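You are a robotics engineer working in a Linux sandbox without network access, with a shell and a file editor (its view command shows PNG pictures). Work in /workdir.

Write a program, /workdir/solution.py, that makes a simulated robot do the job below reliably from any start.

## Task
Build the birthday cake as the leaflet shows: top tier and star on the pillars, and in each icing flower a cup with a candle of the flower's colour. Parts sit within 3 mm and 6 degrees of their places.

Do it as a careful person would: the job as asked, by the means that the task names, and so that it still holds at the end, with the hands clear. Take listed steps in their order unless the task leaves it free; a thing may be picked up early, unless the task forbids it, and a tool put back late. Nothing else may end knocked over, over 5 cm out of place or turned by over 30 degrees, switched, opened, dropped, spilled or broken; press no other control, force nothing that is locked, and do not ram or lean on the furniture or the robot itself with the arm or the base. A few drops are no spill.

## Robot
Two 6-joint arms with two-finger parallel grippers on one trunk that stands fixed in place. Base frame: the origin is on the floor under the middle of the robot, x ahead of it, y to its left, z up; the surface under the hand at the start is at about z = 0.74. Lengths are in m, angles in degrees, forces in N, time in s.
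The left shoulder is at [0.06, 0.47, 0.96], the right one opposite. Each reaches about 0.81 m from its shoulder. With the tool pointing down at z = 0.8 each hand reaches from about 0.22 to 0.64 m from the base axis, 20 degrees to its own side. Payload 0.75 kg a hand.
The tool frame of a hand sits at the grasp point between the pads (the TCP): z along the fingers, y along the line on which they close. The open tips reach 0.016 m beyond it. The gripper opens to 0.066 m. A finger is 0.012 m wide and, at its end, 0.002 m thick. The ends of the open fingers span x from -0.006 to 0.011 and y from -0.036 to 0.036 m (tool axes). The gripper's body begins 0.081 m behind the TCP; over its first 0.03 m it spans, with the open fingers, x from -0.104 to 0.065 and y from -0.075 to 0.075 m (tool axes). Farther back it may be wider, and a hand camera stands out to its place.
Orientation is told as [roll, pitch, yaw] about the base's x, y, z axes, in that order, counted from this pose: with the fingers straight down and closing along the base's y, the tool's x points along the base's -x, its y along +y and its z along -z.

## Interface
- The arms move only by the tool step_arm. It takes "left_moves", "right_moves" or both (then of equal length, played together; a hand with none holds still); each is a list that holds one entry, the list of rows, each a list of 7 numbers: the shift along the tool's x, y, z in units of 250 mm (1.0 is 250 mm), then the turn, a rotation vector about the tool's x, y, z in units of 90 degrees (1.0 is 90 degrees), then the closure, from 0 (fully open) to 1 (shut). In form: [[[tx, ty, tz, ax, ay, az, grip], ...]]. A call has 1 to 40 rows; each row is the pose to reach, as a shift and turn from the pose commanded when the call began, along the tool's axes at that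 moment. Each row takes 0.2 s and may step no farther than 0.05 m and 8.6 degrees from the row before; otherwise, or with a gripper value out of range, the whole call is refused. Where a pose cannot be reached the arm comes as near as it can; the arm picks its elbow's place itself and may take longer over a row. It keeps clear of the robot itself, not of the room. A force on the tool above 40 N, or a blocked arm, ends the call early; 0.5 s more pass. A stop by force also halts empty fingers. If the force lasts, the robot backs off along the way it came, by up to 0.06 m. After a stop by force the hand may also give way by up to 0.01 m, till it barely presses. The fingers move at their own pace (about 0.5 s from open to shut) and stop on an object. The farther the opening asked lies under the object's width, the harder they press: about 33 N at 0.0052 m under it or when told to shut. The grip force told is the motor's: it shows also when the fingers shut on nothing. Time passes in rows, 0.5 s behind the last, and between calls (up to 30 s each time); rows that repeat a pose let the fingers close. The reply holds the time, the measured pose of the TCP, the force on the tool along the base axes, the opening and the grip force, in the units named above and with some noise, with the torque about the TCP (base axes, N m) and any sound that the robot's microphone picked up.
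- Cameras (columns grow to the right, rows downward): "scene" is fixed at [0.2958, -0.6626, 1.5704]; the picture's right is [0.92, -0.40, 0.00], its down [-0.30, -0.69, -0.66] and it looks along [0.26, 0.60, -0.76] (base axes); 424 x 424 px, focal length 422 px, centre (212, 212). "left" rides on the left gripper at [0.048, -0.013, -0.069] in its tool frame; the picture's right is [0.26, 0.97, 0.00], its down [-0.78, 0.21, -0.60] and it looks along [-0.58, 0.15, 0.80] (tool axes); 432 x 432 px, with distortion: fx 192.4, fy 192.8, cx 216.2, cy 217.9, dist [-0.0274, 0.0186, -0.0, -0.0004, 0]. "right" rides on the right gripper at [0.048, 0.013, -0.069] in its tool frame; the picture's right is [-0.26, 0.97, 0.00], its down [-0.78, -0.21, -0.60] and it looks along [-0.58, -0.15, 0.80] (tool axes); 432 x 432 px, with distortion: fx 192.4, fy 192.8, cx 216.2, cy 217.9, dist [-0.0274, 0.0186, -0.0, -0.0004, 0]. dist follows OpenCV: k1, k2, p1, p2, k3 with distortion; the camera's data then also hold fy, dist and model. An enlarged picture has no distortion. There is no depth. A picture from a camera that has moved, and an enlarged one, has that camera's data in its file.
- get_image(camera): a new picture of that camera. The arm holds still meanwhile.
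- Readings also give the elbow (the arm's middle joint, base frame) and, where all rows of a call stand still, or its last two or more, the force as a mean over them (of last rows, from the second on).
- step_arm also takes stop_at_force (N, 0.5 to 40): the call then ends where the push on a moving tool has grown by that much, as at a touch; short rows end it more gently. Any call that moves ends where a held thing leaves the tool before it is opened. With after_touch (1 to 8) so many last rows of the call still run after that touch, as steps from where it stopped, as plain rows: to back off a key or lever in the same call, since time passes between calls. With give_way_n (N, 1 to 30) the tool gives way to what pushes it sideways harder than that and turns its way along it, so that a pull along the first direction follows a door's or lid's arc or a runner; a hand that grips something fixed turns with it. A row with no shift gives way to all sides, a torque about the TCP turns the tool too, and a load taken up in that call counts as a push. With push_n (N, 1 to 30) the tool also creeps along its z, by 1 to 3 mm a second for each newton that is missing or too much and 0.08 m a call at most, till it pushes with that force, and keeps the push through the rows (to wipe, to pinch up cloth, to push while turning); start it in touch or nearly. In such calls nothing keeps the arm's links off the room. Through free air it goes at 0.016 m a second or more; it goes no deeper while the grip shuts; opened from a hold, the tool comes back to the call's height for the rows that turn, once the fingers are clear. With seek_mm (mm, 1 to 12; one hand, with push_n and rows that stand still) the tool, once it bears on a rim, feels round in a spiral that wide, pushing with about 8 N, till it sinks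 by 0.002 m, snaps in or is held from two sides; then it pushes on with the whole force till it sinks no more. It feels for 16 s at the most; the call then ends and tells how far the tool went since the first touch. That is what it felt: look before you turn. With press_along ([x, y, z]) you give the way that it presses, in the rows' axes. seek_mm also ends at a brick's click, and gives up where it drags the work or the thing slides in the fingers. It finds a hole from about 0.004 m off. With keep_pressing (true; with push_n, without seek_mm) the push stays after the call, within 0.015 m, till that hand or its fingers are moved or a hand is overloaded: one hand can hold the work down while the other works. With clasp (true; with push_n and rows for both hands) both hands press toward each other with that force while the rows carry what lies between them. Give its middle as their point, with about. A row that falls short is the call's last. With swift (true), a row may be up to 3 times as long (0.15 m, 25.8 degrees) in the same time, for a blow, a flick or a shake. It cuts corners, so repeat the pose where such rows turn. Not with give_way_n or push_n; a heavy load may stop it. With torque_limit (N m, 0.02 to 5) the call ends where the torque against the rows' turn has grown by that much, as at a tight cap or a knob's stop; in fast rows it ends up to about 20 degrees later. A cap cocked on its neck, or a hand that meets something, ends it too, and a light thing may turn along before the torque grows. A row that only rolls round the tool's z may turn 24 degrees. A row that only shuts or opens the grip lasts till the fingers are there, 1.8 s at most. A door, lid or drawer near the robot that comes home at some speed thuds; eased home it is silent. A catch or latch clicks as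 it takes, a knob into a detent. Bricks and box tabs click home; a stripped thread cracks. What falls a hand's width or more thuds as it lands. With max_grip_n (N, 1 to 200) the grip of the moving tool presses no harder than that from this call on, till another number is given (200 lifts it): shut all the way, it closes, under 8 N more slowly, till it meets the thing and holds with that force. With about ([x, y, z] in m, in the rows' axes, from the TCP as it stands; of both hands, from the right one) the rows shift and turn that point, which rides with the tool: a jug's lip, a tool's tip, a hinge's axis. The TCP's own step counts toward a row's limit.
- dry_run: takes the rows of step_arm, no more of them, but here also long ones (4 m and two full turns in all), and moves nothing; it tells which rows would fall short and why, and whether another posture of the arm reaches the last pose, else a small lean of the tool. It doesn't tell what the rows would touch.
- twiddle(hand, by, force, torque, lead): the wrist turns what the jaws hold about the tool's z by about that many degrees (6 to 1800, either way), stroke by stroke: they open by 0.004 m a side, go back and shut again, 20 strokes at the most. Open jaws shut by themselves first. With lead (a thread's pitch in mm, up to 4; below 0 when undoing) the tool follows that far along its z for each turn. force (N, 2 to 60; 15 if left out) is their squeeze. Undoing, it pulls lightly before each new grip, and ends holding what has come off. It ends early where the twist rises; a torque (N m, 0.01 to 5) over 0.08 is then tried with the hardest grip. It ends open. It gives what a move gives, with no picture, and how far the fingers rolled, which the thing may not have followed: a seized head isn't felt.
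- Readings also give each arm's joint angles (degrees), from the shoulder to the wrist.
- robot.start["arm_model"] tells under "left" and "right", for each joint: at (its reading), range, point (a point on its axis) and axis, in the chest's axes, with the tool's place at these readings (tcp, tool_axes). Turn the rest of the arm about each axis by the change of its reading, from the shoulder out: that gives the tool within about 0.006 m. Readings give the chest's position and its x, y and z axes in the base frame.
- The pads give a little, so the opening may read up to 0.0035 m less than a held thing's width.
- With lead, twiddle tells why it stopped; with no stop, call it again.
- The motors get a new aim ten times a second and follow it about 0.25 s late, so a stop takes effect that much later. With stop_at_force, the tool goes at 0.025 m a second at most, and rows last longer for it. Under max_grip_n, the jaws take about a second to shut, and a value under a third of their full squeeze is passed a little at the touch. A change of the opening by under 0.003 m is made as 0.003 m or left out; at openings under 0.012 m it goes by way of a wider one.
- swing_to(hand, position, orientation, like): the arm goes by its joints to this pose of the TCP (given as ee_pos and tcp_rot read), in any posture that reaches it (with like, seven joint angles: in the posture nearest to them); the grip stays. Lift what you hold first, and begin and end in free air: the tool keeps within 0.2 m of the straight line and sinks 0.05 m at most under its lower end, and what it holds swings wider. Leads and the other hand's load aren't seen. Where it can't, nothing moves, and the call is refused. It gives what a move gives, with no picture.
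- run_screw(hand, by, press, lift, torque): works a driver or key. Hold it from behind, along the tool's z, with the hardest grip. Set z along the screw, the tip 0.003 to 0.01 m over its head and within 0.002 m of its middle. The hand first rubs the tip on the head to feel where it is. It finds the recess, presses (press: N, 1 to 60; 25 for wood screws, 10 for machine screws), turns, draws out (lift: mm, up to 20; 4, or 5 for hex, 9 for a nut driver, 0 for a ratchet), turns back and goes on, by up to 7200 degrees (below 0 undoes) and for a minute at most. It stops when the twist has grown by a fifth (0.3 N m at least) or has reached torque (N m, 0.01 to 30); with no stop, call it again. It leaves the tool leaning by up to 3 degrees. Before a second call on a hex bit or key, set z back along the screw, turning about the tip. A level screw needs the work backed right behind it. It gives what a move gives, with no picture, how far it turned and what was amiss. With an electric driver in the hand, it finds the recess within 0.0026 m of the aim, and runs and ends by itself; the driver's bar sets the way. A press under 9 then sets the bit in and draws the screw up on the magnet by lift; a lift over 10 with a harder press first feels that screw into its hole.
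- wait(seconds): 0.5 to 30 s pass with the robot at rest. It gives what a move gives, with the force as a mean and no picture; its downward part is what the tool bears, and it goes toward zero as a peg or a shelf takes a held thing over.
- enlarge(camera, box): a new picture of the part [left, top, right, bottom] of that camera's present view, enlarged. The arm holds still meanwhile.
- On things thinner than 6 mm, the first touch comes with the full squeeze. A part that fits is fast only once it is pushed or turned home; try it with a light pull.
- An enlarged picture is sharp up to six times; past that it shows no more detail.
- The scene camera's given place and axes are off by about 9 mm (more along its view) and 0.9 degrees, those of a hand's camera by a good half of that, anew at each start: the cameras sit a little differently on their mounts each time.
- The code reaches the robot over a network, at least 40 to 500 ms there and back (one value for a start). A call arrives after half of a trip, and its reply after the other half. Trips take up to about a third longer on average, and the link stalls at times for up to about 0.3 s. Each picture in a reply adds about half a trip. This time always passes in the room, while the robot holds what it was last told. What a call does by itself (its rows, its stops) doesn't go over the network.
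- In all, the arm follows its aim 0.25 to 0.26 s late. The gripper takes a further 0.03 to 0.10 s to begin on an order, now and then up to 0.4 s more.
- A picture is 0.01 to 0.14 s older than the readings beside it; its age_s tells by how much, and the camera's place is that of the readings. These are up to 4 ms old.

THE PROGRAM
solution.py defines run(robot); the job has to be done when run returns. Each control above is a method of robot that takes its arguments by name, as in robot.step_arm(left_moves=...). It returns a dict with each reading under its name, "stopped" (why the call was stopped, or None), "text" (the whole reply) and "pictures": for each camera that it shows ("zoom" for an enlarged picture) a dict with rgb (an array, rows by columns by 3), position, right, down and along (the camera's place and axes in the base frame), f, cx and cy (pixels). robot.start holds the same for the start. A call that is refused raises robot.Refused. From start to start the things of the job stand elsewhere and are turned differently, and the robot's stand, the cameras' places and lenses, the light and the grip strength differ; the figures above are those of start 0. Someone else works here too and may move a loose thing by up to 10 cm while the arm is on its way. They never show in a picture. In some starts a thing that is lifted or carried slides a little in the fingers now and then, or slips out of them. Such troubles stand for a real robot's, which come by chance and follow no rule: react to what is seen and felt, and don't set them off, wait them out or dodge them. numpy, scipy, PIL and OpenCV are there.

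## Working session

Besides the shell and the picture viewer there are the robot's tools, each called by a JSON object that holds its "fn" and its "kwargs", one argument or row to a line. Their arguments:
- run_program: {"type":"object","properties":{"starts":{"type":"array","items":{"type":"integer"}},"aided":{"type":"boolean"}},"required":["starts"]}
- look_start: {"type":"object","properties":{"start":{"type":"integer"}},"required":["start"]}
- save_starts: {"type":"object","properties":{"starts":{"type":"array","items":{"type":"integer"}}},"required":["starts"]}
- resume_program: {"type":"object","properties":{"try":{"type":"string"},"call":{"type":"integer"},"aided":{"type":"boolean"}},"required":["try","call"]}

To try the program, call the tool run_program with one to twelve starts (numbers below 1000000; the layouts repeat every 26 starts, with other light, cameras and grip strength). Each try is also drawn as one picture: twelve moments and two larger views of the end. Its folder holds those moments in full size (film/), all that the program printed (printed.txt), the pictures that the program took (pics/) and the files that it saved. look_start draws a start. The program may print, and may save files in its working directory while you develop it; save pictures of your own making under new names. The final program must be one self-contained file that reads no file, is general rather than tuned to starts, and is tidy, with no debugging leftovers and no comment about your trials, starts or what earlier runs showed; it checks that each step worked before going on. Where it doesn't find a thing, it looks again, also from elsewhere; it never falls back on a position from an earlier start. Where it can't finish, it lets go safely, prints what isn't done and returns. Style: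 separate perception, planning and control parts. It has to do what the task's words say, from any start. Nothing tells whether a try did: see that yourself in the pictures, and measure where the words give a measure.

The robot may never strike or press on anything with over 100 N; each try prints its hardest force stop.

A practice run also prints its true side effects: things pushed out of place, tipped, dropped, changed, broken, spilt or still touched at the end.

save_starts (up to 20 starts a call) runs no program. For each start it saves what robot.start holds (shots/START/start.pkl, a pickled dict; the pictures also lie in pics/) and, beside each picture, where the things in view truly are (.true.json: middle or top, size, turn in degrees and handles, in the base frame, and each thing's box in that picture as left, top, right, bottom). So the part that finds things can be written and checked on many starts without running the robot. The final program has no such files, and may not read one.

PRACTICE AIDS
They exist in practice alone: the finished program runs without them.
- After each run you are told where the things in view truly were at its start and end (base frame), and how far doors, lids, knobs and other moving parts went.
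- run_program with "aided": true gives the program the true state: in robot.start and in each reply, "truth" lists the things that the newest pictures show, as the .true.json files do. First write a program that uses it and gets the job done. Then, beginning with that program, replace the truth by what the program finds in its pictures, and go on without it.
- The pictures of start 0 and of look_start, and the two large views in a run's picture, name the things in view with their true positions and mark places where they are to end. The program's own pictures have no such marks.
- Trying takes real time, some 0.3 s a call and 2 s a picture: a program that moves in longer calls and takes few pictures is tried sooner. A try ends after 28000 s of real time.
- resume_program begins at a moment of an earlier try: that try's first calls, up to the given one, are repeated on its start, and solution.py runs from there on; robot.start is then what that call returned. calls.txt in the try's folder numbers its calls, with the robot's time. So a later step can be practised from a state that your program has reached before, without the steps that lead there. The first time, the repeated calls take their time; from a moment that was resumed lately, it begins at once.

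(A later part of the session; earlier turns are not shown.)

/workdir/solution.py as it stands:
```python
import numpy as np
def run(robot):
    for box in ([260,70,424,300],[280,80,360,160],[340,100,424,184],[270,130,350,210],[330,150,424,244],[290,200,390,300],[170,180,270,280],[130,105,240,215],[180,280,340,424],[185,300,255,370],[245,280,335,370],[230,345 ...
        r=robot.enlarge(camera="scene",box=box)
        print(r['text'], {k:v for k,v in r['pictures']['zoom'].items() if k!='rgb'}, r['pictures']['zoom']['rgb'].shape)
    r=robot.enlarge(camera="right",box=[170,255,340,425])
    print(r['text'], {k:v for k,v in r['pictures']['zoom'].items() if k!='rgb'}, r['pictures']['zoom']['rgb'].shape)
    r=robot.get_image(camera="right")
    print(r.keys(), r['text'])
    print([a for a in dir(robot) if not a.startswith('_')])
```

```bash
cd /workdir; python3 - <<'E'
import json,pickle,numpy as np
np.set_printoptions(precision=3,suppress=True,linewidth=200)
from scipy.spatial.transform import Rotation as Ro
R0=np.diag([-1.,1,-1])
for s in range(26):
    d=pickle.load(open(f'shots/{s}/start.pkl','rb'))
    T=json.load(open(f'shots/{s}/pics/000_scene.true.json'))['things']
    SL=np.array(d['arm_model']['left']['point'][1])[:2];SR=np.array(d['arm_model']['right']['point'][1])[:2]
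    o=f"{s:2d} sh{SL} z{d['chest position'][2]} "
    c=np.array(T[0]['centre'][:2]); o+=f"cake L{np.linalg.norm(c-SL):.2f} R{np.linalg.norm(c-SR):.2f} "
    for nm in ['cup','striped','star','plate','pillar']:
        P=np.array([t['centre'][:2] for t in T if nm in t['name']])
        if not len(P): continue
        if nm in('cup','striped'): o+=f"{nm} L{np.linalg.norm(P-SL,axis=1).min():.2f}-{np.linalg.norm(P-SL,axis=1).max():.2f} "
        else: o+=f"{nm} R{np.linalg.norm(P-SR,axis=1).max():.2f} "
    for h in ['left','right']:
        p=d['pictures'][h]; R=Ro.from_euler('xyz',d[h+'_tcp_rot'],degrees=True).as_matrix()@R0
        o+=f" {R.T@(p['position']-d[h+'_ee_pos'])} {R.T@p['along']} f{p['f']} {p['rgb'].shape[0]}" if h=='left' else f" {R.T@(p['position']-d[h+'_ee_pos'])} f{p['f']}"
    p=d['pictures']['scene']; o+=f" sc{p['position']} f{p['f']} {p['rgb'].shape[0]} {'dist' in p}"
    print(o)
E
```

```text
 0 sh[0.06 0.47] z0.96 cake L0.72 R0.63 cup L0.37-0.66 striped L0.54-0.65 star R0.57 plate R0.54 pillar R0.43  [ 0.047 -0.012 -0.069] [-0.577  0.152  0.802] f192.4 432 [ 0.048  0.012 -0.068] f192.4 sc[ 0.296 -0.663  1.57 ] f422.3 424 False
 1 sh[0.06 0.47] z0.96 cake L0.63 R0.67 cup L0.28-0.57 striped L0.47-0.57 plate R0.55 pillar R0.46  [ 0.048 -0.012 -0.069] [-0.578  0.153  0.802] f192.4 432 [ 0.048  0.012 -0.069] f192.4 sc[0.415 1.098 1.648] f574.4 424 False
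 2 sh[0.06 0.47] z0.9602 cake L0.66 R0.50 cup L0.35-0.58 striped L0.45-0.56 star R0.53 plate R0.51 pillar R0.40  [ 0.048 -0.013 -0.069] [-0.578  0.152  0.802] f192.4 432 [ 0.048  0.013 -0.068] f192.4 sc[ 0.136 -0.68   1.523] f508.4 424 False
 3 sh[0.06 0.47] z0.9599 cake L0.60 R0.60 cup L0.26-0.64 striped L0.43-0.54 plate R0.48 pillar R0.38  [ 0.048 -0.013 -0.069] [-0.576  0.153  0.803] f192.4 432 [ 0.047  0.013 -0.068] f192.4 sc[-0.067  1.109  2.142] f582.5 424 False
 4 sh[0.06 0.47] z0.9602 cake L0.87 R0.59 cup L0.36-0.68 striped L0.58-0.70 star R0.60 plate R0.57 pillar R0.46  [ 0.048 -0.013 -0.069] [-0.576  0.154  0.803] f192.4 432 [ 0.048  0.013 -0.068] f192.4 sc[ 0.379 -0.717  1.66 ] f394.4 424 False
 5 sh[0.06 0.47] z0.9599 cake L0.56 R0.59 cup L0.16-0.56 striped L0.37-0.47 star R0.44 plate R0.45 pillar R0.37  [ 0.048 -0.012 -0.069] [-0.578  0.153  0.802] f192.4 432 [ 0.048  0.013 -0.068] f192.4 sc[ 0.36  -0.712  1.457] f433.2 424 False
 6 sh[0.06 0.47] z0.9601 cake L0.68 R0.50 cup L0.36-0.63 striped L0.47-0.59 star R0.52 plate R0.51 pillar R0.41  [ 0.048 -0.013 -0.069] [-0.577  0.152  0.803] f192.4 432 [ 0.047  0.013 -0.068] f192.4 sc[0.217 0.51  1.576] f516.4 424 False
 7 sh[0.06 0.47] z0.9599 cake L0.73 R0.66 cup L0.35-0.71 striped L0.54-0.65 star R0.56 plate R0.56 pillar R0.46  [ 0.047 -0.012 -0.069] [-0.576  0.154  0.803] f192.4 432 [ 0.048  0.012 -0.068] f192.4 sc[ 0.175 -1.004  1.684] f548.1 424 False
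 8 sh[0.06 0.47] z0.96 cake L0.72 R0.60 cup L0.40-0.63 striped L0.49-0.61 star R0.58 plate R0.56 pillar R0.46  [ 0.047 -0.012 -0.069] [-0.576  0.152  0.803] f192.4 432 [ 0.048  0.012 -0.068] f192.4 sc[ 0.103 -0.981  1.685] f582.5 424 False
 9 sh[0.06 0.47] z0.96 cake L0.73 R0.68 cup L0.38-0.55 striped L0.61-0.70 star R0.66 plate R0.65 pillar R0.56  [ 0.049 -0.012 -0.069] [-0.577  0.152  0.803] f192.4 432 [ 0.047  0.013 -0.068] f192.4 sc[ 0.498 -0.802  1.467] f459.3 424 False
10 sh[0.06 0.47] z0.9601 cake L0.63 R0.52 cup L0.31-0.65 striped L0.47-0.59 star R0.45 plate R0.45 pillar R0.37  [ 0.047 -0.012 -0.069] [-0.577  0.15   0.803] f192.4 432 [ 0.048  0.012 -0.068] f192.4 sc[ 0.133 -0.571  1.66 ] f440.4 424 False
11 sh[0.06 0.47] z0.9598 cake L0.69 R0.51 cup L0.30-0.43 striped L0.45-0.56 star R0.45 plate R0.44 pillar R0.34  [ 0.048 -0.013 -0.069] [-0.577  0.153  0.802] f192.4 432 [ 0.047  0.013 -0.068] f192.4 sc[ 0.221 -0.774  1.44 ] f488.5 424 False
12 sh[0.06 0.47] z0.9601 cake L0.69 R0.68 cup L0.29-0.67 striped L0.53-0.63 star R0.58 plate R0.54 pillar R0.43  [ 0.048 -0.012 -0.069] [-0.578  0.152  0.802] f192.4 432 [ 0.047  0.013 -0.068] f192.4 sc[ 0.334 -0.71   1.565] f414.1 424 False
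13 sh[0.06 0.47] z0.9599 cake L0.66 R0.60 cup L0.36-0.60 striped L0.49-0.61 star R0.55 plate R0.53 pillar R0.43  [ 0.048 -0.012 -0.069] [-0.577  0.152  0.803] f192.4 432 [ 0.047  0.012 -0.068] f192.4 sc[0.407 0.643 1.529] f435.7 424 False
14 sh[0.06 0.47] z0.96 cake L0.70 R0.49 cup L0.34-0.59 striped L0.47-0.59 plate R0.47 pillar R0.36  [ 0.047 -0.013 -0.069] [-0.577  0.155  0.802] f192.4 432 [ 0.048  0.013 -0.068] f192.4 sc[-0.181  0.403  1.962] f490.9 424 False
15 sh[0.06 0.47] z0.96 cake L0.67 R0.57 cup L0.36-0.62 striped L0.45-0.56 star R0.53 plate R0.52 pillar R0.43  [ 0.047 -0.013 -0.069] [-0.577  0.153  0.802] f192.4 432 [ 0.048  0.013 -0.068] f192.4 sc[-0.173 -0.821  2.276] f582.5 424 False
16 sh[0.06 0.47] z0.9599 cake L0.69 R0.53 cup L0.30-0.68 striped L0.47-0.59 star R0.52 plate R0.49 pillar R0.38  [ 0.047 -0.013 -0.069] [-0.577  0.152  0.803] f192.4 432 [ 0.048  0.013 -0.068] f192.4 sc[ 0.253 -0.286  1.827] f467.3 424 False
17 sh[0.06 0.47] z0.96 cake L0.74 R0.60 cup L0.36-0.59 striped L0.58-0.70 star R0.59 plate R0.55 pillar R0.43  [ 0.048 -0.012 -0.069] [-0.576  0.152  0.803] f192.4 432 [ 0.048  0.012 -0.068] f192.4 sc[ 0.276 -0.65   1.656] f501.9 424 False
18 sh[0.06 0.47] z0.9601 cake L0.64 R0.59 cup L0.27-0.61 striped L0.43-0.54 star R0.45 plate R0.46 pillar R0.38  [ 0.048 -0.013 -0.069] [-0.578  0.151  0.802] f192.4 432 [ 0.049  0.012 -0.068] f192.4 sc[ 0.269 -0.699  1.529] f413.2 424 False
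19 sh[0.06 0.47] z0.96 cake L0.66 R0.47 cup L0.42-0.61 striped L0.42-0.55 plate R0.40 pillar R0.29  [ 0.048 -0.012 -0.069] [-0.578  0.153  0.802] f192.4 432 [ 0.047  0.012 -0.068] f192.4 sc[-0.304  0.787  2.25 ] f582.5 424 False
20 sh[0.06 0.47] z0.9599 cake L0.67 R0.65 cup L0.39-0.69 striped L0.53-0.63 star R0.60 plate R0.60 pillar R0.51  [ 0.047 -0.012 -0.069] [-0.577  0.153  0.802] f192.4 432 [ 0.048  0.012 -0.068] f192.4 sc[ 0.47  -0.767  1.378] f411.4 424 False
21 sh[0.06 0.47] z0.96 cake L0.65 R0.52 cup L0.19-0.51 striped L0.40-0.52 star R0.45 plate R0.44 pillar R0.34  [ 0.048 -0.013 -0.069] [-0.578  0.152  0.802] f192.4 432 [ 0.047  0.013 -0.068] f192.4 sc[ 0.237 -0.818  1.43 ] f482.0 424 False
22 sh[0.06 0.47] z0.96 cake L0.65 R0.67 cup L0.27-0.37 striped L0.48-0.56 star R0.53 plate R0.54 pillar R0.46  [ 0.047 -0.013 -0.069] [-0.577  0.153  0.803] f192.4 432 [ 0.048  0.012 -0.068] f192.4 sc[-0.178  1.184  2.097] f582.5 424 False
23 sh[0.06 0.47] z0.9602 cake L0.67 R0.67 cup L0.37-0.63 striped L0.51-0.63 star R0.62 plate R0.62 pillar R0.52  [ 0.048 -0.013 -0.069] [-0.576  0.152  0.803] f192.4 432 [ 0.047  0.013 -0.068] f192.4 sc[ 0.321 -0.68   1.467] f446.4 424 False
24 sh[0.06 0.47] z0.9599 cake L0.64 R0.57 cup L0.28-0.62 striped L0.45-0.56 star R0.44 plate R0.45 pillar R0.37  [ 0.048 -0.012 -0.069] [-0.578  0.153  0.801] f192.4 432 [ 0.048  0.013 -0.068] f192.4 sc[0.171 0.751 1.42 ] f468.3 424 False
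25 sh[0.06 0.47] z0.96 cake L0.66 R0.54 cup L0.33-0.62 striped L0.45-0.56 plate R0.46 pillar R0.35  [ 0.047 -0.013 -0.069] [-0.577  0.153  0.803] f192.4 432 [ 0.048  0.013 -0.068] f192.4 sc[-0.166  1.255  1.925] f582.5 424 False
```

```bash
mkdir -p /workdir/dev; cd /workdir/dev; cat > kin.py <<'E'
import numpy as np, cv2, pickle, time
from scipy.spatial.transform import Rotation as Ro
np.set_printoptions(precision=4,suppress=True,linewidth=200)
R0=np.diag([-1.,1,-1])
def rotv(v): return Ro.from_rotvec(v).as_matrix()
def logr(R): return Ro.from_matrix(R).as_rotvec()
def Rx(a): c,s=np.cos(a),np.sin(a); return np.array([[1,0,0],[0,c,-s],[0,s,c]])
def Ry(a): c,s=np.cos(a),np.sin(a); return np.array([[c,0,s],[0,1,0],[-s,0,c]])
def Rz(a): c,s=np.cos(a),np.sin(a); return np.array([[c,-s,0],[s,c,0],[0,0,1]])
def rpy2R(r): return Ro.from_euler('xyz',r,degrees=True).as_matrix()@R0
def R2rpy(R): return Ro.from_matrix(R@R0).as_euler('xyz',degrees=True)
SIDE={'left':1,'right':-1}
# canonical joints: q1 about +z, q2,q3 pitch, q4 roll about forearm, q5 pitch, q6 roll about tool z
def canon(h,j):
    j=np.radians(np.array(j,float)[[0,1,3,4,5,6]]); s=-SIDE[h]
    return j*np.array([s,1,1,s,1,s])
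def uncanon(h,q):
    s=-SIDE[h]; j=np.degrees(q*np.array([s,1,1,s,1,s])); return [j[0],j[1],0.,*j[2:]]
def fk(h,q,full=False):
    S=np.array([.06,.47*SIDE[h],.96])
    A=Rz(q[0])@Ry(q[1]); E=S+A@np.array([.05955,0,.3])
    B=A@Ry(q[2]); W=E+B@np.array([0,0,.3])
    C=B@Rz(q[3])@Ry(q[4]); R=C@Rz(q[5]); p=W+R[:,2]*.1998
    if full:
        ax=[np.array([0,0,1.]),A[:,1],A[:,1],B[:,2],C[:,1],R[:,2]]
        return p,R,ax,[S,S,E,W,W,W]
    return p,R
LO=np.radians([-175,-104,2,-175,-105,-175]);HI=np.radians([175,70,178,175,126,175])
def ik(h,p,R):
    S=np.array([.06,.47*SIDE[h],.96]); W=p-R[:,2]*.1998-S
    q1=np.arctan2(W[1],W[0]); r=np.hypot(W[0],W[1]); d=np.linalg.norm(W)
    L1=np.hypot(.05955,.3); o=np.arctan2(.05955,.3)
    c=(d*d-L1*L1-.09)/(2*L1*.3)
    if abs(c)>1: return []
    e=np.arccos(c); a=np.arctan2(r,W[2])-np.arctan2(.3*np.sin(e),L1+.3*np.cos(e))
    q2=a-o; q3=e+o
    M=(Rz(q1)@Ry(q2+q3)).T@R
    out=[]
    for s in (1,-1):
        q5=s*np.arccos(np.clip(M[2,2],-1,1)); q4=np.arctan2(s*M[1,2],s*M[0,2]); q6=np.arctan2(s*M[2,1],-s*M[2,0])
        q=np.array([q1,q2,q3,q4,q5,q6])
        if (q>=LO).all() and (q<=HI).all(): out.append(q)
    return sorted(out,key=lambda q:abs(q[3]))
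def toolR(az,tilt,spin=0):
    """tool pointing down, leaned so that it points towards azimuth az by tilt (deg)."""
    return Rz(np.radians(az))@Ry(-np.radians(tilt))@R0@Rz(np.radians(spin))
class Rig:
    def __init__(s,robot):
        s.r=robot; s.log=[]; s.last=robot.start
        s.cmd={h:(np.array(robot.start[h+'_ee_pos']),rpy2R(robot.start[h+'_tcp_rot'])) for h in SIDE}; s.grip={h:0. for h in SIDE}
    def call(s,name,tag=None,**k):
        t=time.time(); r=getattr(s.r,name)(**k)
        if 'left_ee_pos' in r or 'right_ee_pos' in r: s.last={**s.last,**r}
        s.log.append(dict(name=name,tag=tag,args=k,reply=r,state={a:b for a,b in s.last.items() if a not in('pictures','text','arm_model')},cmd=dict(s.cmd),grip=dict(s.grip),dt=time.time()-t)); return r
    def pose(s,h): return np.array(s.last[h+'_ee_pos']),rpy2R(s.last[h+'_tcp_rot'])
    def q(s,h): return canon(h,s.last[h+'_joint angles'])
    def swing(s,h,p,R,tag=None,q=None):
        if q is None: q=ik(h,p,R)[0]
        s.cmd[h]=(np.array(p,float),R)
        return s.call('swing_to',tag,hand=h,position=[float(x) for x in p],orientation=[float(x) for x in R2rpy(R)],like=[float(x) for x in uncanon(h,q)])
    def path(s,h,poses,grip=None,tag=None,**k):
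        p0,Ra=s.cmd[h]
        if grip is not None: s.grip[h]=grip
        rows=[[*map(float,Ra.T@(p-p0)/.25),*map(float,logr(Ra.T@R)/(np.pi/2)),float(s.grip[h])] for p,R in poses]
        s.cmd[h]=poses[-1]
        return s.call('step_arm',tag,**{h+'_moves':[rows]},**k)
    def move(s,h,p=None,R=None,grip=None,step=.03,hold=0,tag=None,**k):
        p0,Ra=s.cmd[h]; p=p0 if p is None else np.array(p,float); R=Ra if R is None else R
        w=logr(Ra.T@R); n=int(max(1,np.ceil(np.linalg.norm(p-p0)/step),np.ceil(np.degrees(np.linalg.norm(w))/7)))
        return s.path(h,[(p0+(p-p0)*i/n,Ra@rotv(w*i/n)) for i in range(1,n+1)]+[(p,R)]*hold,grip,tag,**k)
    def pic(s,h,tag=None): return s.call('get_image',tag,camera=h)['pictures'][h]
    def zoom(s,h,box,tag=None): return s.call('enlarge',tag,camera=h,box=[int(b) for b in box])['pictures']['zoom']
    def save(s,n='log.pkl'): pickle.dump(s.log,open(n,'wb'))
E
python3 - <<'E'
from kin import *
for s in range(0,26,5):
    d=pickle.load(open(f'../shots/{s}/start.pkl','rb'))
    for h in SIDE:
        q=canon(h,d['arm_model'][h]['at']); p,R=fk(h,q)
        print(h,p-d[h+'_ee_pos'],np.degrees(logr(R.T@rpy2R(d[h+'_tcp_rot']))),np.degrees(ik(h,p,R)[0]-q))
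E
cat > e1.py <<'E'
def run(robot):
    g=Rig(robot)
    T=robot.start['truth']; print(type(T), len(T), T if isinstance(T,dict) else T[0])
    c=np.array([.392,-.100,.822])
    r=g.swing('right',c+[0,0,.12],toolR(48,0)); print(r['text'], r.keys())
    r=g.move('right',c+[0,0,.10]); print(r['text'], r.keys(), list(r.get('pictures',{})))
    r=robot.dry_run(right_moves=[[[0,0,0.1,0,0,0,0],[-2,0,0,0,0,0,0]]]); print(r)
    g.pic('right')
    for d in [(1,0,0),(0,1,0),(0,0,1)]:
        for k in [1]*10+[-1]*14+[1]*4:
            g.move('right',g.cmd['right'][0]+np.array(d)*k*.001,tag='small')
    r=g.call('wait',seconds=2); print(r['text'])
    g.save()
    for l in g.log: print(l['name'],round(l['dt'],2),l['state']['t'],(l['cmd']['right'][0]-c)*1000,(np.array(l['state']['right_ee_pos'])-l['cmd']['right'][0])*1000,np.round(np.degrees(canon('right',l['state']['right_joint angles'])-ik('right',*l['cmd']['right'])[0]),2),l['state']['right_force'])
E
cat kin.py e1.py > ../solution.py
```

```text
left [-0.0001  0.0001 -0.0001] [-0.0437  0.0024 -0.0511] [-0.  0. -0.  0.  0. -0.]
right [-0.      0.0001 -0.0002] [ 0.0412 -0.0394 -0.0047] [ 0.  0. -0. -0.  0.  0.]
left [-0.0001  0.0003 -0.    ] [-0.0337 -0.0091  0.0185] [-0. -0.  0. -0.  0. -0.]
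right [-0.0001  0.     -0.0001] [ 0.0311 -0.0857  0.0511] [-0.  0. -0.  0.  0. -0.]
left [0.     0.0001 0.0001] [-0.0146 -0.0125 -0.0766] [-0. -0.  0.  0. -0. -0.]
right [-0.0001  0.     -0.0003] [-0.0198 -0.063   0.0862] [-0. -0.  0. -0. -0. -0.]
left [-0.0002 -0.0001 -0.0001] [-0.0258 -0.0256 -0.0367] [ 0. -0.  0. -0. -0.  0.]
right [-0.     -0.0001  0.0001] [ 0.0062 -0.0701  0.1105] [ 0. -0.  0.  0. -0.  0.]
left [-0.0001  0.0001  0.0002] [-0.0383 -0.046  -0.0314] [-0. -0.  0.  0.  0.  0.]
right [-0.0001  0.0001  0.    ] [-0.0296 -0.0435  0.082 ] [ 0. -0.  0. -0.  0.  0.]
left [-0.0001  0.0001  0.0001] [ 0.0294 -0.0889 -0.0408] [ 0.  0. -0.  0.  0.  0.]
right [ 0.0002 -0.0001  0.    ] [-0.034  -0.0891  0.0084] [ 0.  0.  0.  0. -0.  0.]
```

{"fn": "run_program", "kwargs": {
  "starts": [2],
  "aided": true
}}

```text
start 2: the program ran to its end; ended at 74 s after 89 calls; force stops 0; side effects: none; picture: runs/004_start2/film.png
truly, at the start (base frame, m): iced birthday cake middle [0.392, -0.1, 0.781], turned 116.0 degrees; spiked pillar middle [0.373, -0.317, 0.789], turned -87.0 degrees; spiked pillar middle [0.433, -0.313, 0.789], turned -87.0 degrees; spiked pillar middle [0.376, -0.372, 0.789], turned -87.0 degrees; spiked pillar middle [0.436, -0.368, 0.789], turned -87.0 degrees; separator plate middle [0.55, -0.337, 0.774], turned -87.0 degrees; small top tier middle [0.436, -0.445, 0.784], turned -87.0 degrees; gold star topper middle [0.585, -0.435, 0.774], turned -87.0 degrees; candle cup middle [0.528, 0.133, 0.747], turned 82.0 degrees; pink striped candle middle [0.48, 0.315, 0.773], turned -90.0 degrees; candle cup middle [0.392, 0.369, 0.747], turned -99.0 degrees; blue striped candle middle [0.545, 0.25, 0.773], turned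 -90.0 degrees; candle cup middle [0.412, 0.128, 0.747], turned 94.0 degrees; yellow striped candle middle [0.48, 0.185, 0.773], turned -90.0 degrees; candle cup middle [0.287, 0.195, 0.747], turned -165.0 degrees; pink striped candle middle [0.545, 0.185, 0.773], turned -90.0 degrees
truly, at the end (base frame, m): iced birthday cake middle [0.392, -0.1, 0.781], turned 116.0 degrees; spiked pillar middle [0.373, -0.317, 0.789], turned -87.0 degrees; spiked pillar middle [0.433, -0.313, 0.789], turned -87.0 degrees; spiked pillar middle [0.376, -0.372, 0.789], turned -87.0 degrees; spiked pillar middle [0.436, -0.368, 0.789], turned -87.0 degrees; separator plate middle [0.55, -0.337, 0.774], turned -87.0 degrees; small top tier middle [0.436, -0.445, 0.784], turned -87.0 degrees; gold star topper middle [0.585, -0.435, 0.774], turned -87.0 degrees; candle cup middle [0.528, 0.133, 0.747], turned 82.0 degrees; pink striped candle middle [0.48, 0.315, 0.773], turned -90.0 degrees; candle cup middle [0.392, 0.369, 0.747], turned -99.0 degrees; blue striped candle middle [0.545, 0.25, 0.773], turned -90.0 degrees; candle cup middle [0.412, 0.128, 0.747], turned 94.0 degrees; yellow striped candle middle [0.48, 0.185, 0.773], turned -90.0 degrees; candle cup middle [0.287, 0.195, 0.747], turned -165.0 degrees; pink striped candle middle [0.545, 0.185, 0.773], turned -90.0 degrees
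07.] [ -2.5  -3.6 -20.9] [ 0.    2.01  0.69  0.   -0.19 -0.1 ] [-4.8, -5.1, -7.0]
step_arm 0.3 55.5 [  0.   0. 108.] [ -2.3  -3.5 -20.9] [ 0.    2.05  0.71  0.   -0.06 -0.1 ] [-3.4, -5.3, -6.8]
step_arm 0.42 56.3 [  0.   0. 109.] [ -2.4  -3.6 -21.5] [ 0.    1.99  0.83  0.   -0.12 -0.1 ] [-2.9, -4.6, -7.3]
step_arm 0.29 57.1 [  0.   0. 110.] [ -2.7  -3.4 -22.2] [ 0.    2.03  0.86  0.   -0.29 -0.1 ] [-3.8, -4.3, -8.0]
step_arm 0.29 57.9 [  0.   0. 109.] [ -2.6  -3.3 -20.8] [ 0.    1.99  0.73  0.   -0.12 -0.1 ] [-2.3, -3.3, -5.6]
step_arm 0.29 58.8 [  0.   0. 108.] [ -2.5  -3.1 -19.6] [ 0.    1.95  0.51  0.    0.04 -0.1 ] [-1.9, -0.4, -5.4]
step_arm 0.28 59.6 [  0.   0. 107.] [ -2.3  -2.9 -18.3] [ 0.    1.91  0.39  0.    0.21 -0.1 ] [0.1, -0.4, -2.6]
step_arm 0.26 60.4 [  0.   0. 106.] [ -1.8  -2.4 -16.8] [ 0.    1.86  0.27  0.    0.17 -0.1 ] [6.3, 6.6, 0.1]
step_arm 0.22 61.2 [  0.   0. 105.] [ -1.5  -2.  -15.7] [ 0.    1.72  0.14  0.    0.14 -0.1 ] [9.4, 9.7, 0.7]
step_arm 0.34 62.0 [  0.   0. 104.] [ -1.3  -1.9 -14.8] [ 0.    1.67  0.02  0.    0.2  -0.1 ] [7.3, 7.9, 1.0]
step_arm 0.24 62.9 [  0.   0. 103.] [ -1.   -1.7 -14. ] [ 0.    1.63 -0.09  0.    0.26 -0.1 ] [7.7, 7.0, 1.9]
step_arm 0.24 63.7 [  0.   0. 102.] [ -0.8  -1.5 -13. ] [ 0.    1.58 -0.11  0.    0.33 -0.1 ] [5.2, 6.0, 0.9]
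step_arm 0.25 64.5 [  0.   0. 101.] [ -0.6  -1.2 -12.8] [ 0.    1.54 -0.13  0.    0.19 -0.1 ] [10.0, 10.3, 2.3]
step_arm 0.26 65.3 [  0.   0. 100.] [ -0.5  -1.1 -12. ] [ 0.    1.49 -0.25  0.    0.25 -0.1 ] [9.5, 10.0, 3.5]
step_arm 0.27 66.1 [ 0.  0. 99.] [ -0.3  -0.9 -11.3] [ 0.    1.44 -0.26  0.    0.32 -0.1 ] [8.9, 10.1, 3.5]
step_arm 0.24 66.9 [ 0.  0. 98.] [ -0.7  -1.5 -11.6] [ 0.    1.4  -0.08  0.    0.28 -0.1 ] [9.1, 10.9, 2.9]
step_arm 0.34 67.7 [ 0.  0. 97.] [ -0.6  -1.3 -11.1] [ 0.    1.35 -0.09  0.    0.24 -0.1 ] [9.4, 9.8, 2.1]
step_arm 0.22 68.5 [ 0.  0. 96.] [ -0.3  -0.9 -10.2] [ 0.   1.3 -0.1  0.   0.2 -0.1] [8.6, 8.1, 3.5]
step_arm 0.23 69.4 [ 0.  0. 97.] [ -0.5  -1.1 -11.6] [ 0.    1.35  0.01  0.    0.04 -0.1 ] [8.9, 9.7, 1.8]
step_arm 0.23 70.2 [ 0.  0. 98.] [ -0.6  -1.2 -12.7] [ 0.    1.4   0.22  0.   -0.12 -0.1 ] [7.8, 7.6, 1.7]
step_arm 0.23 71.0 [ 0.  0. 99.] [ -1.   -1.7 -13.6] [ 0.    1.44  0.34  0.   -0.18 -0.1 ] [-0.2, -0.4, -1.6]
step_arm 0.23 71.8 [  0.   0. 100.] [ -1.   -1.7 -14.5] [ 0.    1.49  0.45  0.   -0.25 -0.1 ] [-0.2, -0.8, -2.6]
wait 0.58 74.5 [  0.   0. 100.] [ -1.1  -1.6 -14.3] [ 0.    1.39  0.35  0.   -0.25 -0.1 ] [0.9, -0.4, -2.0]
```

```bash
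cd /workdir; d=$(ls -d runs/* | tail -1); ls $d; cut -c1-200 $d/printed.txt | head -150
```

```text
calls.txt
film
film.png
log.pkl
pics
printed.txt
solution.py
<class 'list'> 16 {'name': 'iced birthday cake', 'centre': [0.392, -0.1, 0.781], 'size': [0.21, 0.21, 0.082], 'yaw': 116.0, 'tilt': 0, 'foot_top_z': [0.74, 0.822]}
t: 1.6
left_ee_pos: [0.3768, 0.1827, 1.0164]
left_tcp_rot: [0.5, 0.4, -0.1]
left_force: [-6.5, 6.7, -4.2]
left_moment: [-0.33, -0.27, -0.02]
left_opening: 0.066
left_gripper_force: 0.0
left_joint angles: [42.3, 14.0, 0.0, 79.9, -0.1, 86.8, 42.1]
left_elbow: [0.1571, 0.3821, 1.2371]
right_ee_pos: [0.3878, -0.1026, 0.9359]
right_tcp_rot: [0.0, 1.5, 47.8]
right_force: [-12.9, -14.0, -2.6]
right_moment: [-0.21, 0.21, -0.05]
right_opening: 0.066
right_gripper_force: 0.0
right_joint angles: [48.3, 30.3, 0.0, 70.0, 0.0, 81.3, 0.4]
right_elbow: [0.1949, -0.319, 1.1888]
chest position: [-0.0, 0.0001, 0.9602]
chest axes: [[1.0, 0.0, 0.0], [0.0, 1.0, 0.0], [0.0, 0.0, 1.0]] dict_keys(['stopped', 'text', 't', 'left_ee_pos', 'left_tcp_rot', 'left_force', 'left_moment', 'left_opening', 'left_gripper_force', 'le
t: 2.4
left_ee_pos: [0.3768, 0.1826, 1.0165]
left_tcp_rot: [0.5, 0.4, -0.1]
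left_force: [-5.3, 6.0, -3.4]
left_moment: [-0.34, -0.19, -0.02]
left_opening: 0.066
left_gripper_force: 0.0
left_joint angles: [42.3, 14.0, 0.0, 79.9, -0.1, 86.8, 42.1]
left_elbow: [0.1571, 0.3821, 1.2371]
right_ee_pos: [0.391, -0.0999, 0.9201]
right_tcp_rot: [0.0, 0.6, 47.8]
right_force: [1.5, 2.5, 5.9]
right_moment: [-0.19, 0.2, 0.0]
right_opening: 0.066
right_gripper_force: 0.0
right_joint angles: [48.2, 31.1, 0.0, 71.6, 0.0, 78.0, 0.3]
right_elbow: [0.197, -0.3159, 1.1861]
right joints allow a turn about the tool's z of: [170.0, -170.0]
chest position: [-0.0, 0.0001, 0.9602]
chest axes: [[1.0, 0.0, 0.0], [0.0, 1.0, 0.0], [0.0, 0.0, 1.0]] dict_keys(['stopped', 'text', 't', 'left_ee_pos', 'left_tcp_rot', 'left_force', 'left_moment', 'left_opening', 'left_gripper_force', 'le
{'stopped': None, 'text': 'right hand would fall short: row 2 (row 2: the arm is stretched; short by 0.409 m and 0.0 degrees; no clear posture reaches the last pose from here)', 'right hand would fall
t: 74.5
left_ee_pos: [0.376, 0.1824, 1.015]
left_tcp_rot: [0.5, 0.5, -0.1]
left_force: [1.6, -1.1, 1.0]
left_mean force: [1.75, -1.65, 0.85]
left_moment: [0.11, 0.08, 0.04]
left_opening: 0.066
left_gripper_force: 0.2
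left_joint angles: [42.3, 14.0, 0.0, 80.1, 0.0, 86.6, 42.1]
left_elbow: [0.157, 0.3818, 1.2369]
right_ee_pos: [0.3909, -0.1016, 0.9077]
right_tcp_rot: [0.0, 1.5, 48.1]
right_force: [0.9, -0.4, -2.0]
right_mean force: [0.17, -0.51, -1.97]
right_moment: [0.23, -0.16, 0.02]
right_opening: 0.066
right_gripper_force: 0.0
right_joint angles: [48.1, 32.1, 0.0, 72.3, 0.0, 77.1, 0.0]
right_elbow: [0.1998, -0.3142, 1.1822]
chest position: [-0.0, 0.0001, 0.9602]
chest axes: [[1.0, 0.0, 0.0], [0.0, 1.0, 0.0], [0.0, 0.0, 1.0]]
swing_to 0.59 1.6 [  0.   0. 120.] [-4.2 -2.6 -6.1] [0.2  0.42 0.55 0.   0.63 0.3 ] [-12.9, -14.0, -2.6]
step_arm 0.28 2.4 [  0.   0. 100.] [-1.   0.1 -1.9] [ 0.1   0.39 -0.35  0.    0.65  0.2 ] [1.5, 2.5, 5.9]
get_image 0.42 2.4 [  0.   0. 100.] [-1.   0.1 -1.9] [ 0.1   0.39 -0.35  0.    0.65  0.2 ] [1.5, 2.5, 5.9]
step_arm 0.33 3.5 [  1.   0. 100.] [-2.3  0.1 -3.2] [ 0.19  0.35 -0.01  0.    0.46  0.29] [-1.6, -2.5, 3.1]
step_arm 0.26 4.3 [  2.   0. 100.] [-3.  -0.3 -3.7] [0.17 0.31 0.23 0.   0.26 0.27] [-2.6, -2.2, 3.4]
step_arm 0.25 5.1 [  3.   0. 100.] [-3.  -1.2 -5.1] [0.16 0.27 0.47 0.   0.26 0.26] [-8.0, -7.9, 0.3]
step_arm 0.42 5.9 [  4.   0. 100.] [-3.5 -2.  -6.8] [0.14 0.43 0.72 0.   0.16 0.14] [-14.3, -14.9, -2.4]
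step_arm 0.26 6.7 [  5.   0. 100.] [-3.1 -2.  -6.7] [0.13 0.38 0.56 0.   0.16 0.13] [-14.2, -15.2, -3.1]
step_arm 0.25 7.5 [  6.   0. 100.] [-3.5 -1.5 -6.3] [0.21 0.44 0.4  0.   0.26 0.21] [-14.7, -14.3, -3.8]
step_arm 0.26 8.4 [  7.   0. 100.] [-3.3 -1.  -6.4] [0.2  0.5  0.35 0.   0.35 0.2 ] [-14.3, -14.8, -2.9]
step_arm 0.26 9.2 [  8.   0. 100.] [-2.8 -1.1 -6.5] [0.18 0.55 0.2  0.   0.35 0.18] [-14.7, -14.6, -2.2]
step_arm 0.3 10.2 [  9.   0. 100.] [-3.6 -1.  -6.5] [0.16 0.51 0.45 0.   0.25 0.26] [-10.7, -11.0, 0.1]
step_arm 0.4 11.0 [ 10.   0. 100.] [-3.2 -0.7 -7.3] [0.15 0.66 0.4  0.   0.14 0.25] [-14.4, -14.1, -3.0]
step_arm 0.26 11.8 [  9.   0. 100.] [-2.1 -0.7 -7.3] [0.06 0.81 0.15 0.   0.25 0.16] [-3.5, -2.4, 2.3]
step_arm 0.25 12.7 [  8.   0. 100.] [-1.1 -0.7 -7.4] [-0.02  0.95 -0.1   0.    0.35  0.08] [-1.0, -1.8, 2.1]
step_arm 0.23 13.5 [  7.   0. 100.] [-0.1 -0.7 -7.5] [-0.1   1.1  -0.35  0.    0.45 -0.  ] [-1.1, -0.9, 2.0]
step_arm 0.25 14.3 [  6.   0. 100.] [ 0.8 -0.8 -7.7] [-0.19  1.24 -0.6   0.    0.56 -0.09] [7.8, 7.4, 4.1]
step_arm 0.24 15.1 [  5.   0. 100.] [ 0.5 -0.8 -8.7] [-0.17  1.38 -0.64  0.    0.66 -0.17] [7.1, 7.3, 4.1]
step_arm 0.23 15.9 [  4.   0. 100.] [ 0.7 -0.8 -9.8] [-0.06  1.53 -0.68  0.    0.66 -0.16] [8.0, 8.6, 4.7]
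step_arm 0.37 16.8 [  3.   0. 100.] [ -0.5  -1.9 -12.6] [-0.14  1.67 -0.33  0.    0.56 -0.14] [9.1, 9.5, 3.2]
step_arm 0.23 17.6 [  2.   0. 100.] [  0.1  -1.9 -13. ] [-0.13  1.81 -0.47  0.    0.66 -0.23] [10.1, 10.1, 3.4]
step_arm 0.24 18.4 [  1.   0. 100.] [ -1.2  -2.3 -16.4] [-0.11  1.95 -0.11  0.    0.36 -0.11] [12.0, 12.8, 1.3]
step_arm 0.3 19.4 [  0.   0. 100.] [ -0.5  -2.6 -17.6] [-0.1   2.09 -0.05  0.    0.25 -0.2 ] [13.6, 12.6, 1.5]
step_arm 0.24 20.2 [ -1.   0. 100.] [ -0.3  -2.  -17.5] [-0.18  2.13 -0.28  0.    0.35 -0.18] [10.7, 10.5, 0.4]
step_arm 0.24 21.1 [ -2.   0. 100.] [ -0.6  -2.1 -18.5] [-0.17  2.27 -0.22  0.    0.35 -0.17] [13.8, 14.5, 0.9]
step_arm 0.37 21.9 [ -3.   0. 100.] [ -0.5  -2.4 -20.1] [-0.16  2.41 -0.05  0.    0.24 -0.26] [15.0, 14.8, -0.6]
step_arm 0.25 22.7 [ -4.   0. 100.] [ -0.4  -2.3 -20.7] [-0.14  2.55 -0.19  0.    0.24 -0.24] [14.3, 14.9, 0.3]
step_arm 0.23 23.5 [ -3.   0. 100.] [ -1.5  -2.4 -20.7] [-0.06  2.41  0.05  0.    0.14 -0.16] [13.1, 13.8, 0.2]
step_arm 0.24 24.3 [ -2.   0. 100.] [ -2.6  -2.4 -20.6] [ 0.03  2.17  0.38  0.   -0.05 -0.07] [5.7, 6.6, -2.2]
step_arm 0.23 25.2 [ -1.   0. 100.] [ -3.5  -2.3 -20.4] [ 0.12  2.03  0.52  0.   -0.15  0.02] [-3.1, -2.5, -4.9]
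step_arm 0.23 26.0 [  0.   0. 100.] [ -4.1  -2.5 -20.2] [ 0.1   1.89  0.75  0.   -0.15  0.1 ] [-5.4, -6.1, -6.7]
step_arm 0.23 26.8 [  0.   1. 100.] [ -3.8  -3.5 -19.9] [ 0.02  1.73  1.02  0.   -0.25  0.02] [-4.0, -3.2, -4.7]
step_arm 0.35 27.6 [  0.   2. 100.] [ -3.   -3.8 -18.6] [-0.05  1.58  0.99  0.   -0.36 -0.05] [-7.5, -7.2, -5.6]
step_arm 0.22 28.4 [  0.   3. 100.] [ -2.3  -3.8 -16.6] [-0.13  1.42  0.86  0.   -0.28 -0.13] [-7.4, -9.5, -5.8]
step_arm 0.22 29.3 [  0.   4. 100.] [ -2.2  -4.6 -16.3] [-0.2   1.26  1.13  0.   -0.29 -0.2 ] [-7.1, -9.5, -5.7]
step_arm 0.22 30.1 [  0.   5. 100.] [ -2.4  -3.9 -13.9] [-0.08  1.1   0.9   0.   -0.1  -0.08] [-8.9, -11.2, -4.5]
step_arm 0.2 30.9 [  0.   6. 100.] [ -2.   -4.3 -13.1] [-0.16  0.94  1.07  0.   -0.21 -0.16] [-9.5, -11.8, -5.0]
step_arm 0.21 31.7 [  0.   7. 100.] [ -1.2  -4.4 -10.6] [-0.23  0.78  0.74  0.   -0.03 -0.23] [-10.9, -13.0, -4.8]
step_arm 0.23 32.5 [  0.   8. 100.] [-1.5 -3.9 -9.5] [-0.21  0.62  0.82  0.   -0.04 -0.21] [-11.1, -13.5, -4.0]
step_arm 0.32 33.4 [  0.   9. 100.] [-1.5 -3.4 -8.3] [-0.08  0.46  0.8   0.   -0.16 -0.08] [-12.6, -14.5, -2.9]
step_arm 0.23 34.2 [  0.  10. 100.] [-1.8 -3.9 -8.1] [-0.16  0.3   1.08  0.   -0.27 -0.16] [-10.9, -14.1, -2.5]
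step_arm 0.23 35.0 [  0.   9. 100.] [-2.  -2.5 -7.7] [ 0.02  0.46  0.7   0.   -0.06  0.02] [-3.9, -6.4, 1.4]
step_arm 0.3 35.8 [  0.   8. 100.] [-2.2 -1.4 -7.7] [ 0.09  0.62  0.42  0.   -0.04  0.09] [1.0, -0.2, 1.7]
step_arm 0.29 36.6 [  0.   7. 100.] [-2.2 -0.5 -7.8] [0.17 0.78 0.14 0.   0.07 0.17] [-1.6, -0.9, 2.0]
step_arm 0.26 37.5 [  0.   6. 100.] [-1.9  0.3 -8. ] [ 0.14  0.94 -0.03  0.    0.19  0.24] [5.5, 6.5, 3.2]
step_arm 0.26 38.3 [  0.   5. 100.] [-1.5  0.9 -8.6] [ 0.22  1.1  -0.3   0.    0.3   0.22] [2.5, 3.6, 1.7]
step_arm 0.42 39.1 [  0.   4. 100.] [-1.3  0.7 -9.6] [ 0.2   1.26 -0.37  0.    0.31  0.2 ] [7.2, 7.8, 3.4]
step_arm 0.29 39.9 [  0.   3. 100.] [ -1.6   0.3 -11.2] [ 0.17  1.42 -0.24  0.    0.32  0.27] [8.2, 10.0, 4.4]
step_arm 0.27 40.7 [  0.   2. 100.] [ -1.7   0.5 -12.5] [ 0.15  1.58 -0.31  0.    0.34  0.25] [8.9, 11.4, 2.2]
step_arm 0.27 41.5 [  0.   1. 100.] [ -2.3  -0.1 -15. ] [ 0.22  1.73 -0.08  0.    0.15  0.22] [9.4, 12.2, 1.8]
step_arm 0.26 42.4 [  0.   0. 100.] [ -1.9  -0.7 -15.8] [ 0.1   1.89 -0.15  0.    0.25  0.2 ] [10.7, 13.0, 1.9]
step_arm 0.25 43.2 [  0.  -1. 100.] [ -2.   -0.1 -17. ] [ 0.18  2.05 -0.11  0.    0.16  0.18] [12.2, 13.9, 1.5]
step_arm 0.22 44.0 [  0.  -2. 100.] [ -2.5  -0.3 -18.2] [ 0.16  2.2  -0.07  0.    0.17  0.26] [12.6, 15.4, 0.4]
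step_arm 0.41 44.8 [  0.  -3. 100.] [ -2.3  -0.8 -19.7] [ 0.13  2.36 -0.03  0.    0.18  0.13] [13.4, 15.9, 1.7]
step_arm 0.3 45.6 [  0.  -4. 100.] [ -2.6  -0.3 -20.2] [ 0.21  2.41 -0.19  0.    0.18  0.21] [13.4, 15.3, 0.4]
step_arm 0.29 46.5 [  0.  -3. 100.] [ -2.9  -1.7 -20.6] [0.13 2.26 0.27 0.   0.08 0.13] [10.9, 13.0, -1.3]
step_arm 0.29 47.3 [  0.  -2. 100.] [ -2.8  -2.7 -20.5] [ 0.06  2.1   0.53  0.   -0.03  0.06] [4.9, 5.8, -3.3]
step_arm 0.28 48.1 [  0.  -1. 100.] [ -2.8  -3.7 -20.2] [-0.02  1.95  0.79  0.   -0.14 -0.02] [-2.4, -3.3, -6.4]
step_arm 0.29 48.9 [  0.   0. 100.] [ -2.5  -4.4 -19. ] [-0.1   1.79  0.85  0.   -0.05 -0.1 ] [-5.6, -5.8, -6.5]
step_arm 0.3 49.8 [  0.   0. 101.] [ -2.4  -4.2 -19.7] [-0.1   1.74  0.87  0.   -0.21 -0.1 ] [-4.6, -5.6, -5.9]
step_arm 0.43 50.6 [  0.   0. 102.] [ -2.6  -4.3 -19.9] [-0.1   1.78  0.89  0.   -0.17 -0.1 ] [-5.1, -5.3, -5.9]
step_arm 0.3 51.4 [  0.   0. 103.] [ -2.4  -4.2 -20.5] [-0.1   1.83  0.91  0.   -0.24 -0.1 ] [-4.1, -4.9, -5.7]
step_arm 0.3 52.2 [  0.   0. 104.] [ -2.5  -4.2 -20.7] [-0.1   1.87  0.92  0.   -0.2  -0.1 ] [-5.6, -5.9, -6.1]
step_arm 0.29 53.0 [  0.   0. 105.] [ -2.8  -4.1 -20.5] [-0.1   1.92  0.84  0.   -0.16 -0.1 ] [-4.8, -6.2, -6.5]
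step_arm 0.3 53.9 [  0.   0. 106.] [ -2.3  -3.4 -20.4] [-0.1   1.96  0.67  0.   -0.13 -0.1 ] [-5.6, -6.8, -5.3]
step_arm 0.31 54.7 [  0.   0. 107.] [ -2.5  -3.6 -20.9] [ 0.    2.01  0.69  0.   -0.19 -0.1 ] [-4.8, -5.1, -7.0]
step_arm 0.3 55.5 [  0.   0. 108.] [ -2.3  -3.5 -20.9] [ 0.    2.05  0.71  0.   -0.06 -0.1 ] [-3.4, -5.3, -6.8]
step_arm 0.42 56.3 [  0.   0. 109.] [ -2.4  -3.6 -21.5] [ 0.    1.99  0.83  0.   -0.12 -0.1 ] [-2.9, -4.6, -7.3]
step_arm 0.29 57.1 [  0.   0. 110.] [ -2.7  -3.4 -22.2] [ 0.    2.03  0.86  0.   -0.29 -0.1 ] [-3.8, -4.3, -8.0]
step_arm 0.29 57.9 [  0.   0. 109.] [ -2.6  -3.3 -20.8] [ 0.    1.99  0.73  0.   -0.12 -0.1 ] [-2.3, -3.3, -5.6]
step_arm 0.29 58.8 [  0.   0. 108.] [ -2.5  -3.1 -19.6] [ 0.    1.95  0.51  0.    0.04 -0.1 ] [-1.9, -0.4, -5.4]
step_arm 0.28 59.6 [  0.   0. 107.] [ -2.3  -2.9 -18.3] [ 0.    1.91  0.39  0.    0.21 -0.1 ] [0.1, -0.4, -2.6]
step_arm 0.26 60.4 [  0.   0. 106.] [ -1.8  -2.4 -16.8] [ 0.    1.86  0.27  0.    0.17 -0.1 ] [6.3, 6.6, 0.1]
step_arm 0.22 61.2 [  0.   0. 105.] [ -1.5  -2.  -15.7] [ 0.    1.72  0.14  0.    0.14 -0.1 ] [9.4, 9.7, 0.7]
step_arm 0.34 62.0 [  0.   0. 104.] [ -1.3  -1.9 -14.8] [ 0.    1.67  0.02  0.    0.2  -0.1 ] [7.3, 7.9, 1.0]
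step_arm 0.24 62.9 [  0.   0. 103.] [ -1.   -1.7 -14. ] [ 0.    1.63 -0.09  0.    0.26 -0.1 ] [7.7, 7.0, 1.9]
step_arm 0.24 63.7 [  0.   0. 102.] [ -0.8  -1.5 -13. ] [ 0.    1.58 -0.11  0.    0.33 -0.1 ] [5.2, 6.0, 0.9]
step_arm 0.25 64.5 [  0.   0. 101.] [ -0.6  -1.2 -12.8] [ 0.    1.54 -0.13  0.    0.19 -0.1 ] [10.0, 10.3, 2.3]
step_arm 0.26 65.3 [  0.   0. 100.] [ -0.5  -1.1 -12. ] [ 0.    1.49 -0.25  0.    0.25 -0.1 ] [9.5, 10.0, 3.5]
step_arm 0.27 66.1 [ 0.  0. 99.] [ -0.3  -0.9 -11.3] [ 0.    1.44 -0.26  0.    0.32 -0.1 ] [8.9, 10.1, 3.5]
step_arm 0.24 66.9 [ 0.  0. 98.] [ -0.7  -1.5 -11.6] [ 0.    1.4  -0.08  0.    0.28 -0.1 ] [9.1, 10.9, 2.9]
step_arm 0.34 67.7 [ 0.  0. 97.] [ -0.6  -1.3 -11.1] [ 0.    1.35 -0.09  0.    0.24 -0.1 ] [9.4, 9.8, 2.1]
step_arm 0.22 68.5 [ 0.  0. 96.] [ -0.3  -0.9 -10.2] [ 0.   1.3 -0.1  0.   0.2 -0.1] [8.6, 8.1, 3.5]
step_arm 0.23 69.4 [ 0.  0. 97.] [ -0.5  -1.1 -11.6] [ 0.    1.35  0.01  0.    0.04 -0.1 ] [8.9, 9.7, 1.8]
step_arm 0.23 70.2 [ 0.  0. 98.] [ -0.6  -1.2 -12.7] [ 0.    1.4   0.22  0.   -0.12 -0.1 ] [7.8, 7.6, 1.7]
step_arm 0.23 71.0 [ 0.  0. 99.] [ -1.   -1.7 -13.6] [ 0.    1.44  0.34  0.   -0.18 -0.1 ] [-0.2, -0.4, -1.6]
step_arm 0.23 71.8 [  0.   0. 100.] [ -1.   -1.7 -14.5] [ 0.    1.49  0.45  0.   -0.25 -0.1 ] [-0.2, -0.8, -2.6]
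wait 0.58 74.5 [  0.   0. 100.] [ -1.1  -1.6 -14.3] [ 0.    1.39  0.35  0.   -0.25 -0.1 ] [0.9, -0.4, -2.0]
```

```bash
cd /workdir/dev; cat > e2.py <<'E'
def proj(p,X):
    d=np.array(X)-p['position']; return np.array([d@p['right'],d@p['down']])/(d@p['along'])*p['f']+[p['cx'],p['cy']]
def zoomat(g,h,X,size,tag):
    p=g.pic(h,tag+'_full'); u=proj(p,X); r=size/2*p['f']/((np.array(X)-p['position'])@p['along'])
    r=max(r,36); u=np.clip(u,r,432-r)
    return g.zoom(h,[u[0]-r,u[1]-r,u[0]+r,u[1]+r],tag)
def lookpose(h,X,az,tilt,dist,spin=0):
    R=toolR(az,tilt,spin); c=np.array([.048,-.013*SIDE[h],-.069]); a=np.array([-.3,.15*SIDE[h],.95]);a/=np.linalg.norm(a)
    return np.array(X)-R@(c+a*dist),R
def run(robot):
    g=Rig(robot); T={}
    for t in robot.start['truth']: T.setdefault(t['name'],[]).append(np.array(t['centre']))
    h='right'
    g.swing('left',[.3,.45,1.05],toolR(0,0))
    c=np.array([.392,-.100,.822])
    for nm,X,size,dist in [('pillar',T['spiked pillar'][0]+[0,0,-.01],.1,.18),('plate',T['separator plate'][0],.14,.17),('tier',T['small top tier'][0],.11,.19),('star',T['gold star topper'][0],.08,.16)]:
        for tilt in (0,40):
            az=np.degrees(np.arctan2(X[1]+.47,X[0]-.06))
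            p,R=lookpose(h,X,az,tilt,dist+(.03 if tilt else 0)); g.swing(h,p+[0,0,.01],R); zoomat(g,h,X,size,f'{nm}{tilt}')
    g.swing(h,[.35,-.4,1.05],toolR(0,0))
    h='left'
    for nm,X,size,dist in [('cup',T['candle cup'][1],.05,.13),('cup3',T['candle cup'][3],.05,.13),('candle',T['pink striped candle'][0],.08,.16)]:
        for tilt in (0,30):
            az=np.degrees(np.arctan2(X[1]-.47,X[0]-.06))
            p,R=lookpose(h,X,az,tilt,dist+(.01 if tilt else 0)); g.swing(h,p+[0,0,.01],R); zoomat(g,h,X,size,f'{nm}{tilt}')
    g.swing(h,[.3,.45,1.05],toolR(0,0))
    h='right'; rng=np.random.default_rng(0); n=0
    while n<50:
        az=48+rng.uniform(-60,60);tilt=rng.uniform(-25,45);spin=rng.choice([0,0,1])*rng.uniform(-150,150)
        p,R=lookpose(h,c,az,tilt,rng.uniform(.19,.27),spin)
        Q=ik(h,p,R)
        if not Q or p[2]<.9 or Q[0][2]<np.radians(25): continue
        try: g.swing(h,p,R)
        except robot.Refused as e: print(e); continue
        g.pic(h,'cake'); n+=1
    g.save()
E
cat kin.py e2.py > ../solution.py
```

```text
(no output)
```

{"fn": "run_program", "kwargs": {
  "starts": [2],
  "aided": true
}}

```text
start 2: the program ran to its end; ended at 151 s after 145 calls; force stops 0; side effects: none; picture: runs/005_start2/film.png
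truly, at the start (base frame, m): iced birthday cake middle [0.392, -0.1, 0.781], turned 116.0 degrees; spiked pillar middle [0.373, -0.317, 0.789], turned -87.0 degrees; spiked pillar middle [0.433, -0.313, 0.789], turned -87.0 degrees; spiked pillar middle [0.376, -0.372, 0.789], turned -87.0 degrees; spiked pillar middle [0.436, -0.368, 0.789], turned -87.0 degrees; separator plate middle [0.55, -0.337, 0.774], turned -87.0 degrees; small top tier middle [0.436, -0.445, 0.784], turned -87.0 degrees; gold star topper middle [0.585, -0.435, 0.774], turned -87.0 degrees; candle cup middle [0.528, 0.133, 0.747], turned 82.0 degrees; pink striped candle middle [0.48, 0.315, 0.773], turned -90.0 degrees; candle cup middle [0.392, 0.369, 0.747], turned -99.0 degrees; blue striped candle middle [0.545, 0.25, 0.773], turned -90.0 degrees; candle cup middle [0.412, 0.128, 0.747], turned 94.0 degrees; yellow striped candle middle [0.48, 0.185, 0.773], turned -90.0 degrees; candle cup middle [0.287, 0.195, 0.747], turned -165.0 degrees; pink striped candle middle [0.545, 0.185, 0.773], turned -90.0 degrees
truly, at the end (base frame, m): iced birthday cake middle [0.392, -0.1, 0.781], turned 116.0 degrees; spiked pillar middle [0.373, -0.317, 0.789], turned -87.0 degrees; spiked pillar middle [0.433, -0.313, 0.789], turned -87.0 degrees; spiked pillar middle [0.376, -0.372, 0.789], turned -87.0 degrees; spiked pillar middle [0.436, -0.368, 0.789], turned -87.0 degrees; separator plate middle [0.55, -0.337, 0.774], turned -87.0 degrees; small top tier middle [0.436, -0.445, 0.784], turned -87.0 degrees; gold star topper middle [0.585, -0.435, 0.774], turned -87.0 degrees; candle cup middle [0.528, 0.133, 0.747], turned 82.0 degrees; pink striped candle middle [0.48, 0.315, 0.773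], turned -90.0 degrees; candle cup middle [0.392, 0.369, 0.747], turned -99.0 degrees; blue striped candle middle [0.545, 0.25, 0.773], turned -90.0 degrees; candle cup middle [0.412, 0.128, 0.747], turned 94.0 degrees; yellow striped candle middle [0.48, 0.185, 0.773], turned -90.0 degrees; candle cup middle [0.287, 0.195, 0.747], turned -165.0 degrees; pink striped candle middle [0.545, 0.185, 0.773], turned -90.0 degrees
```

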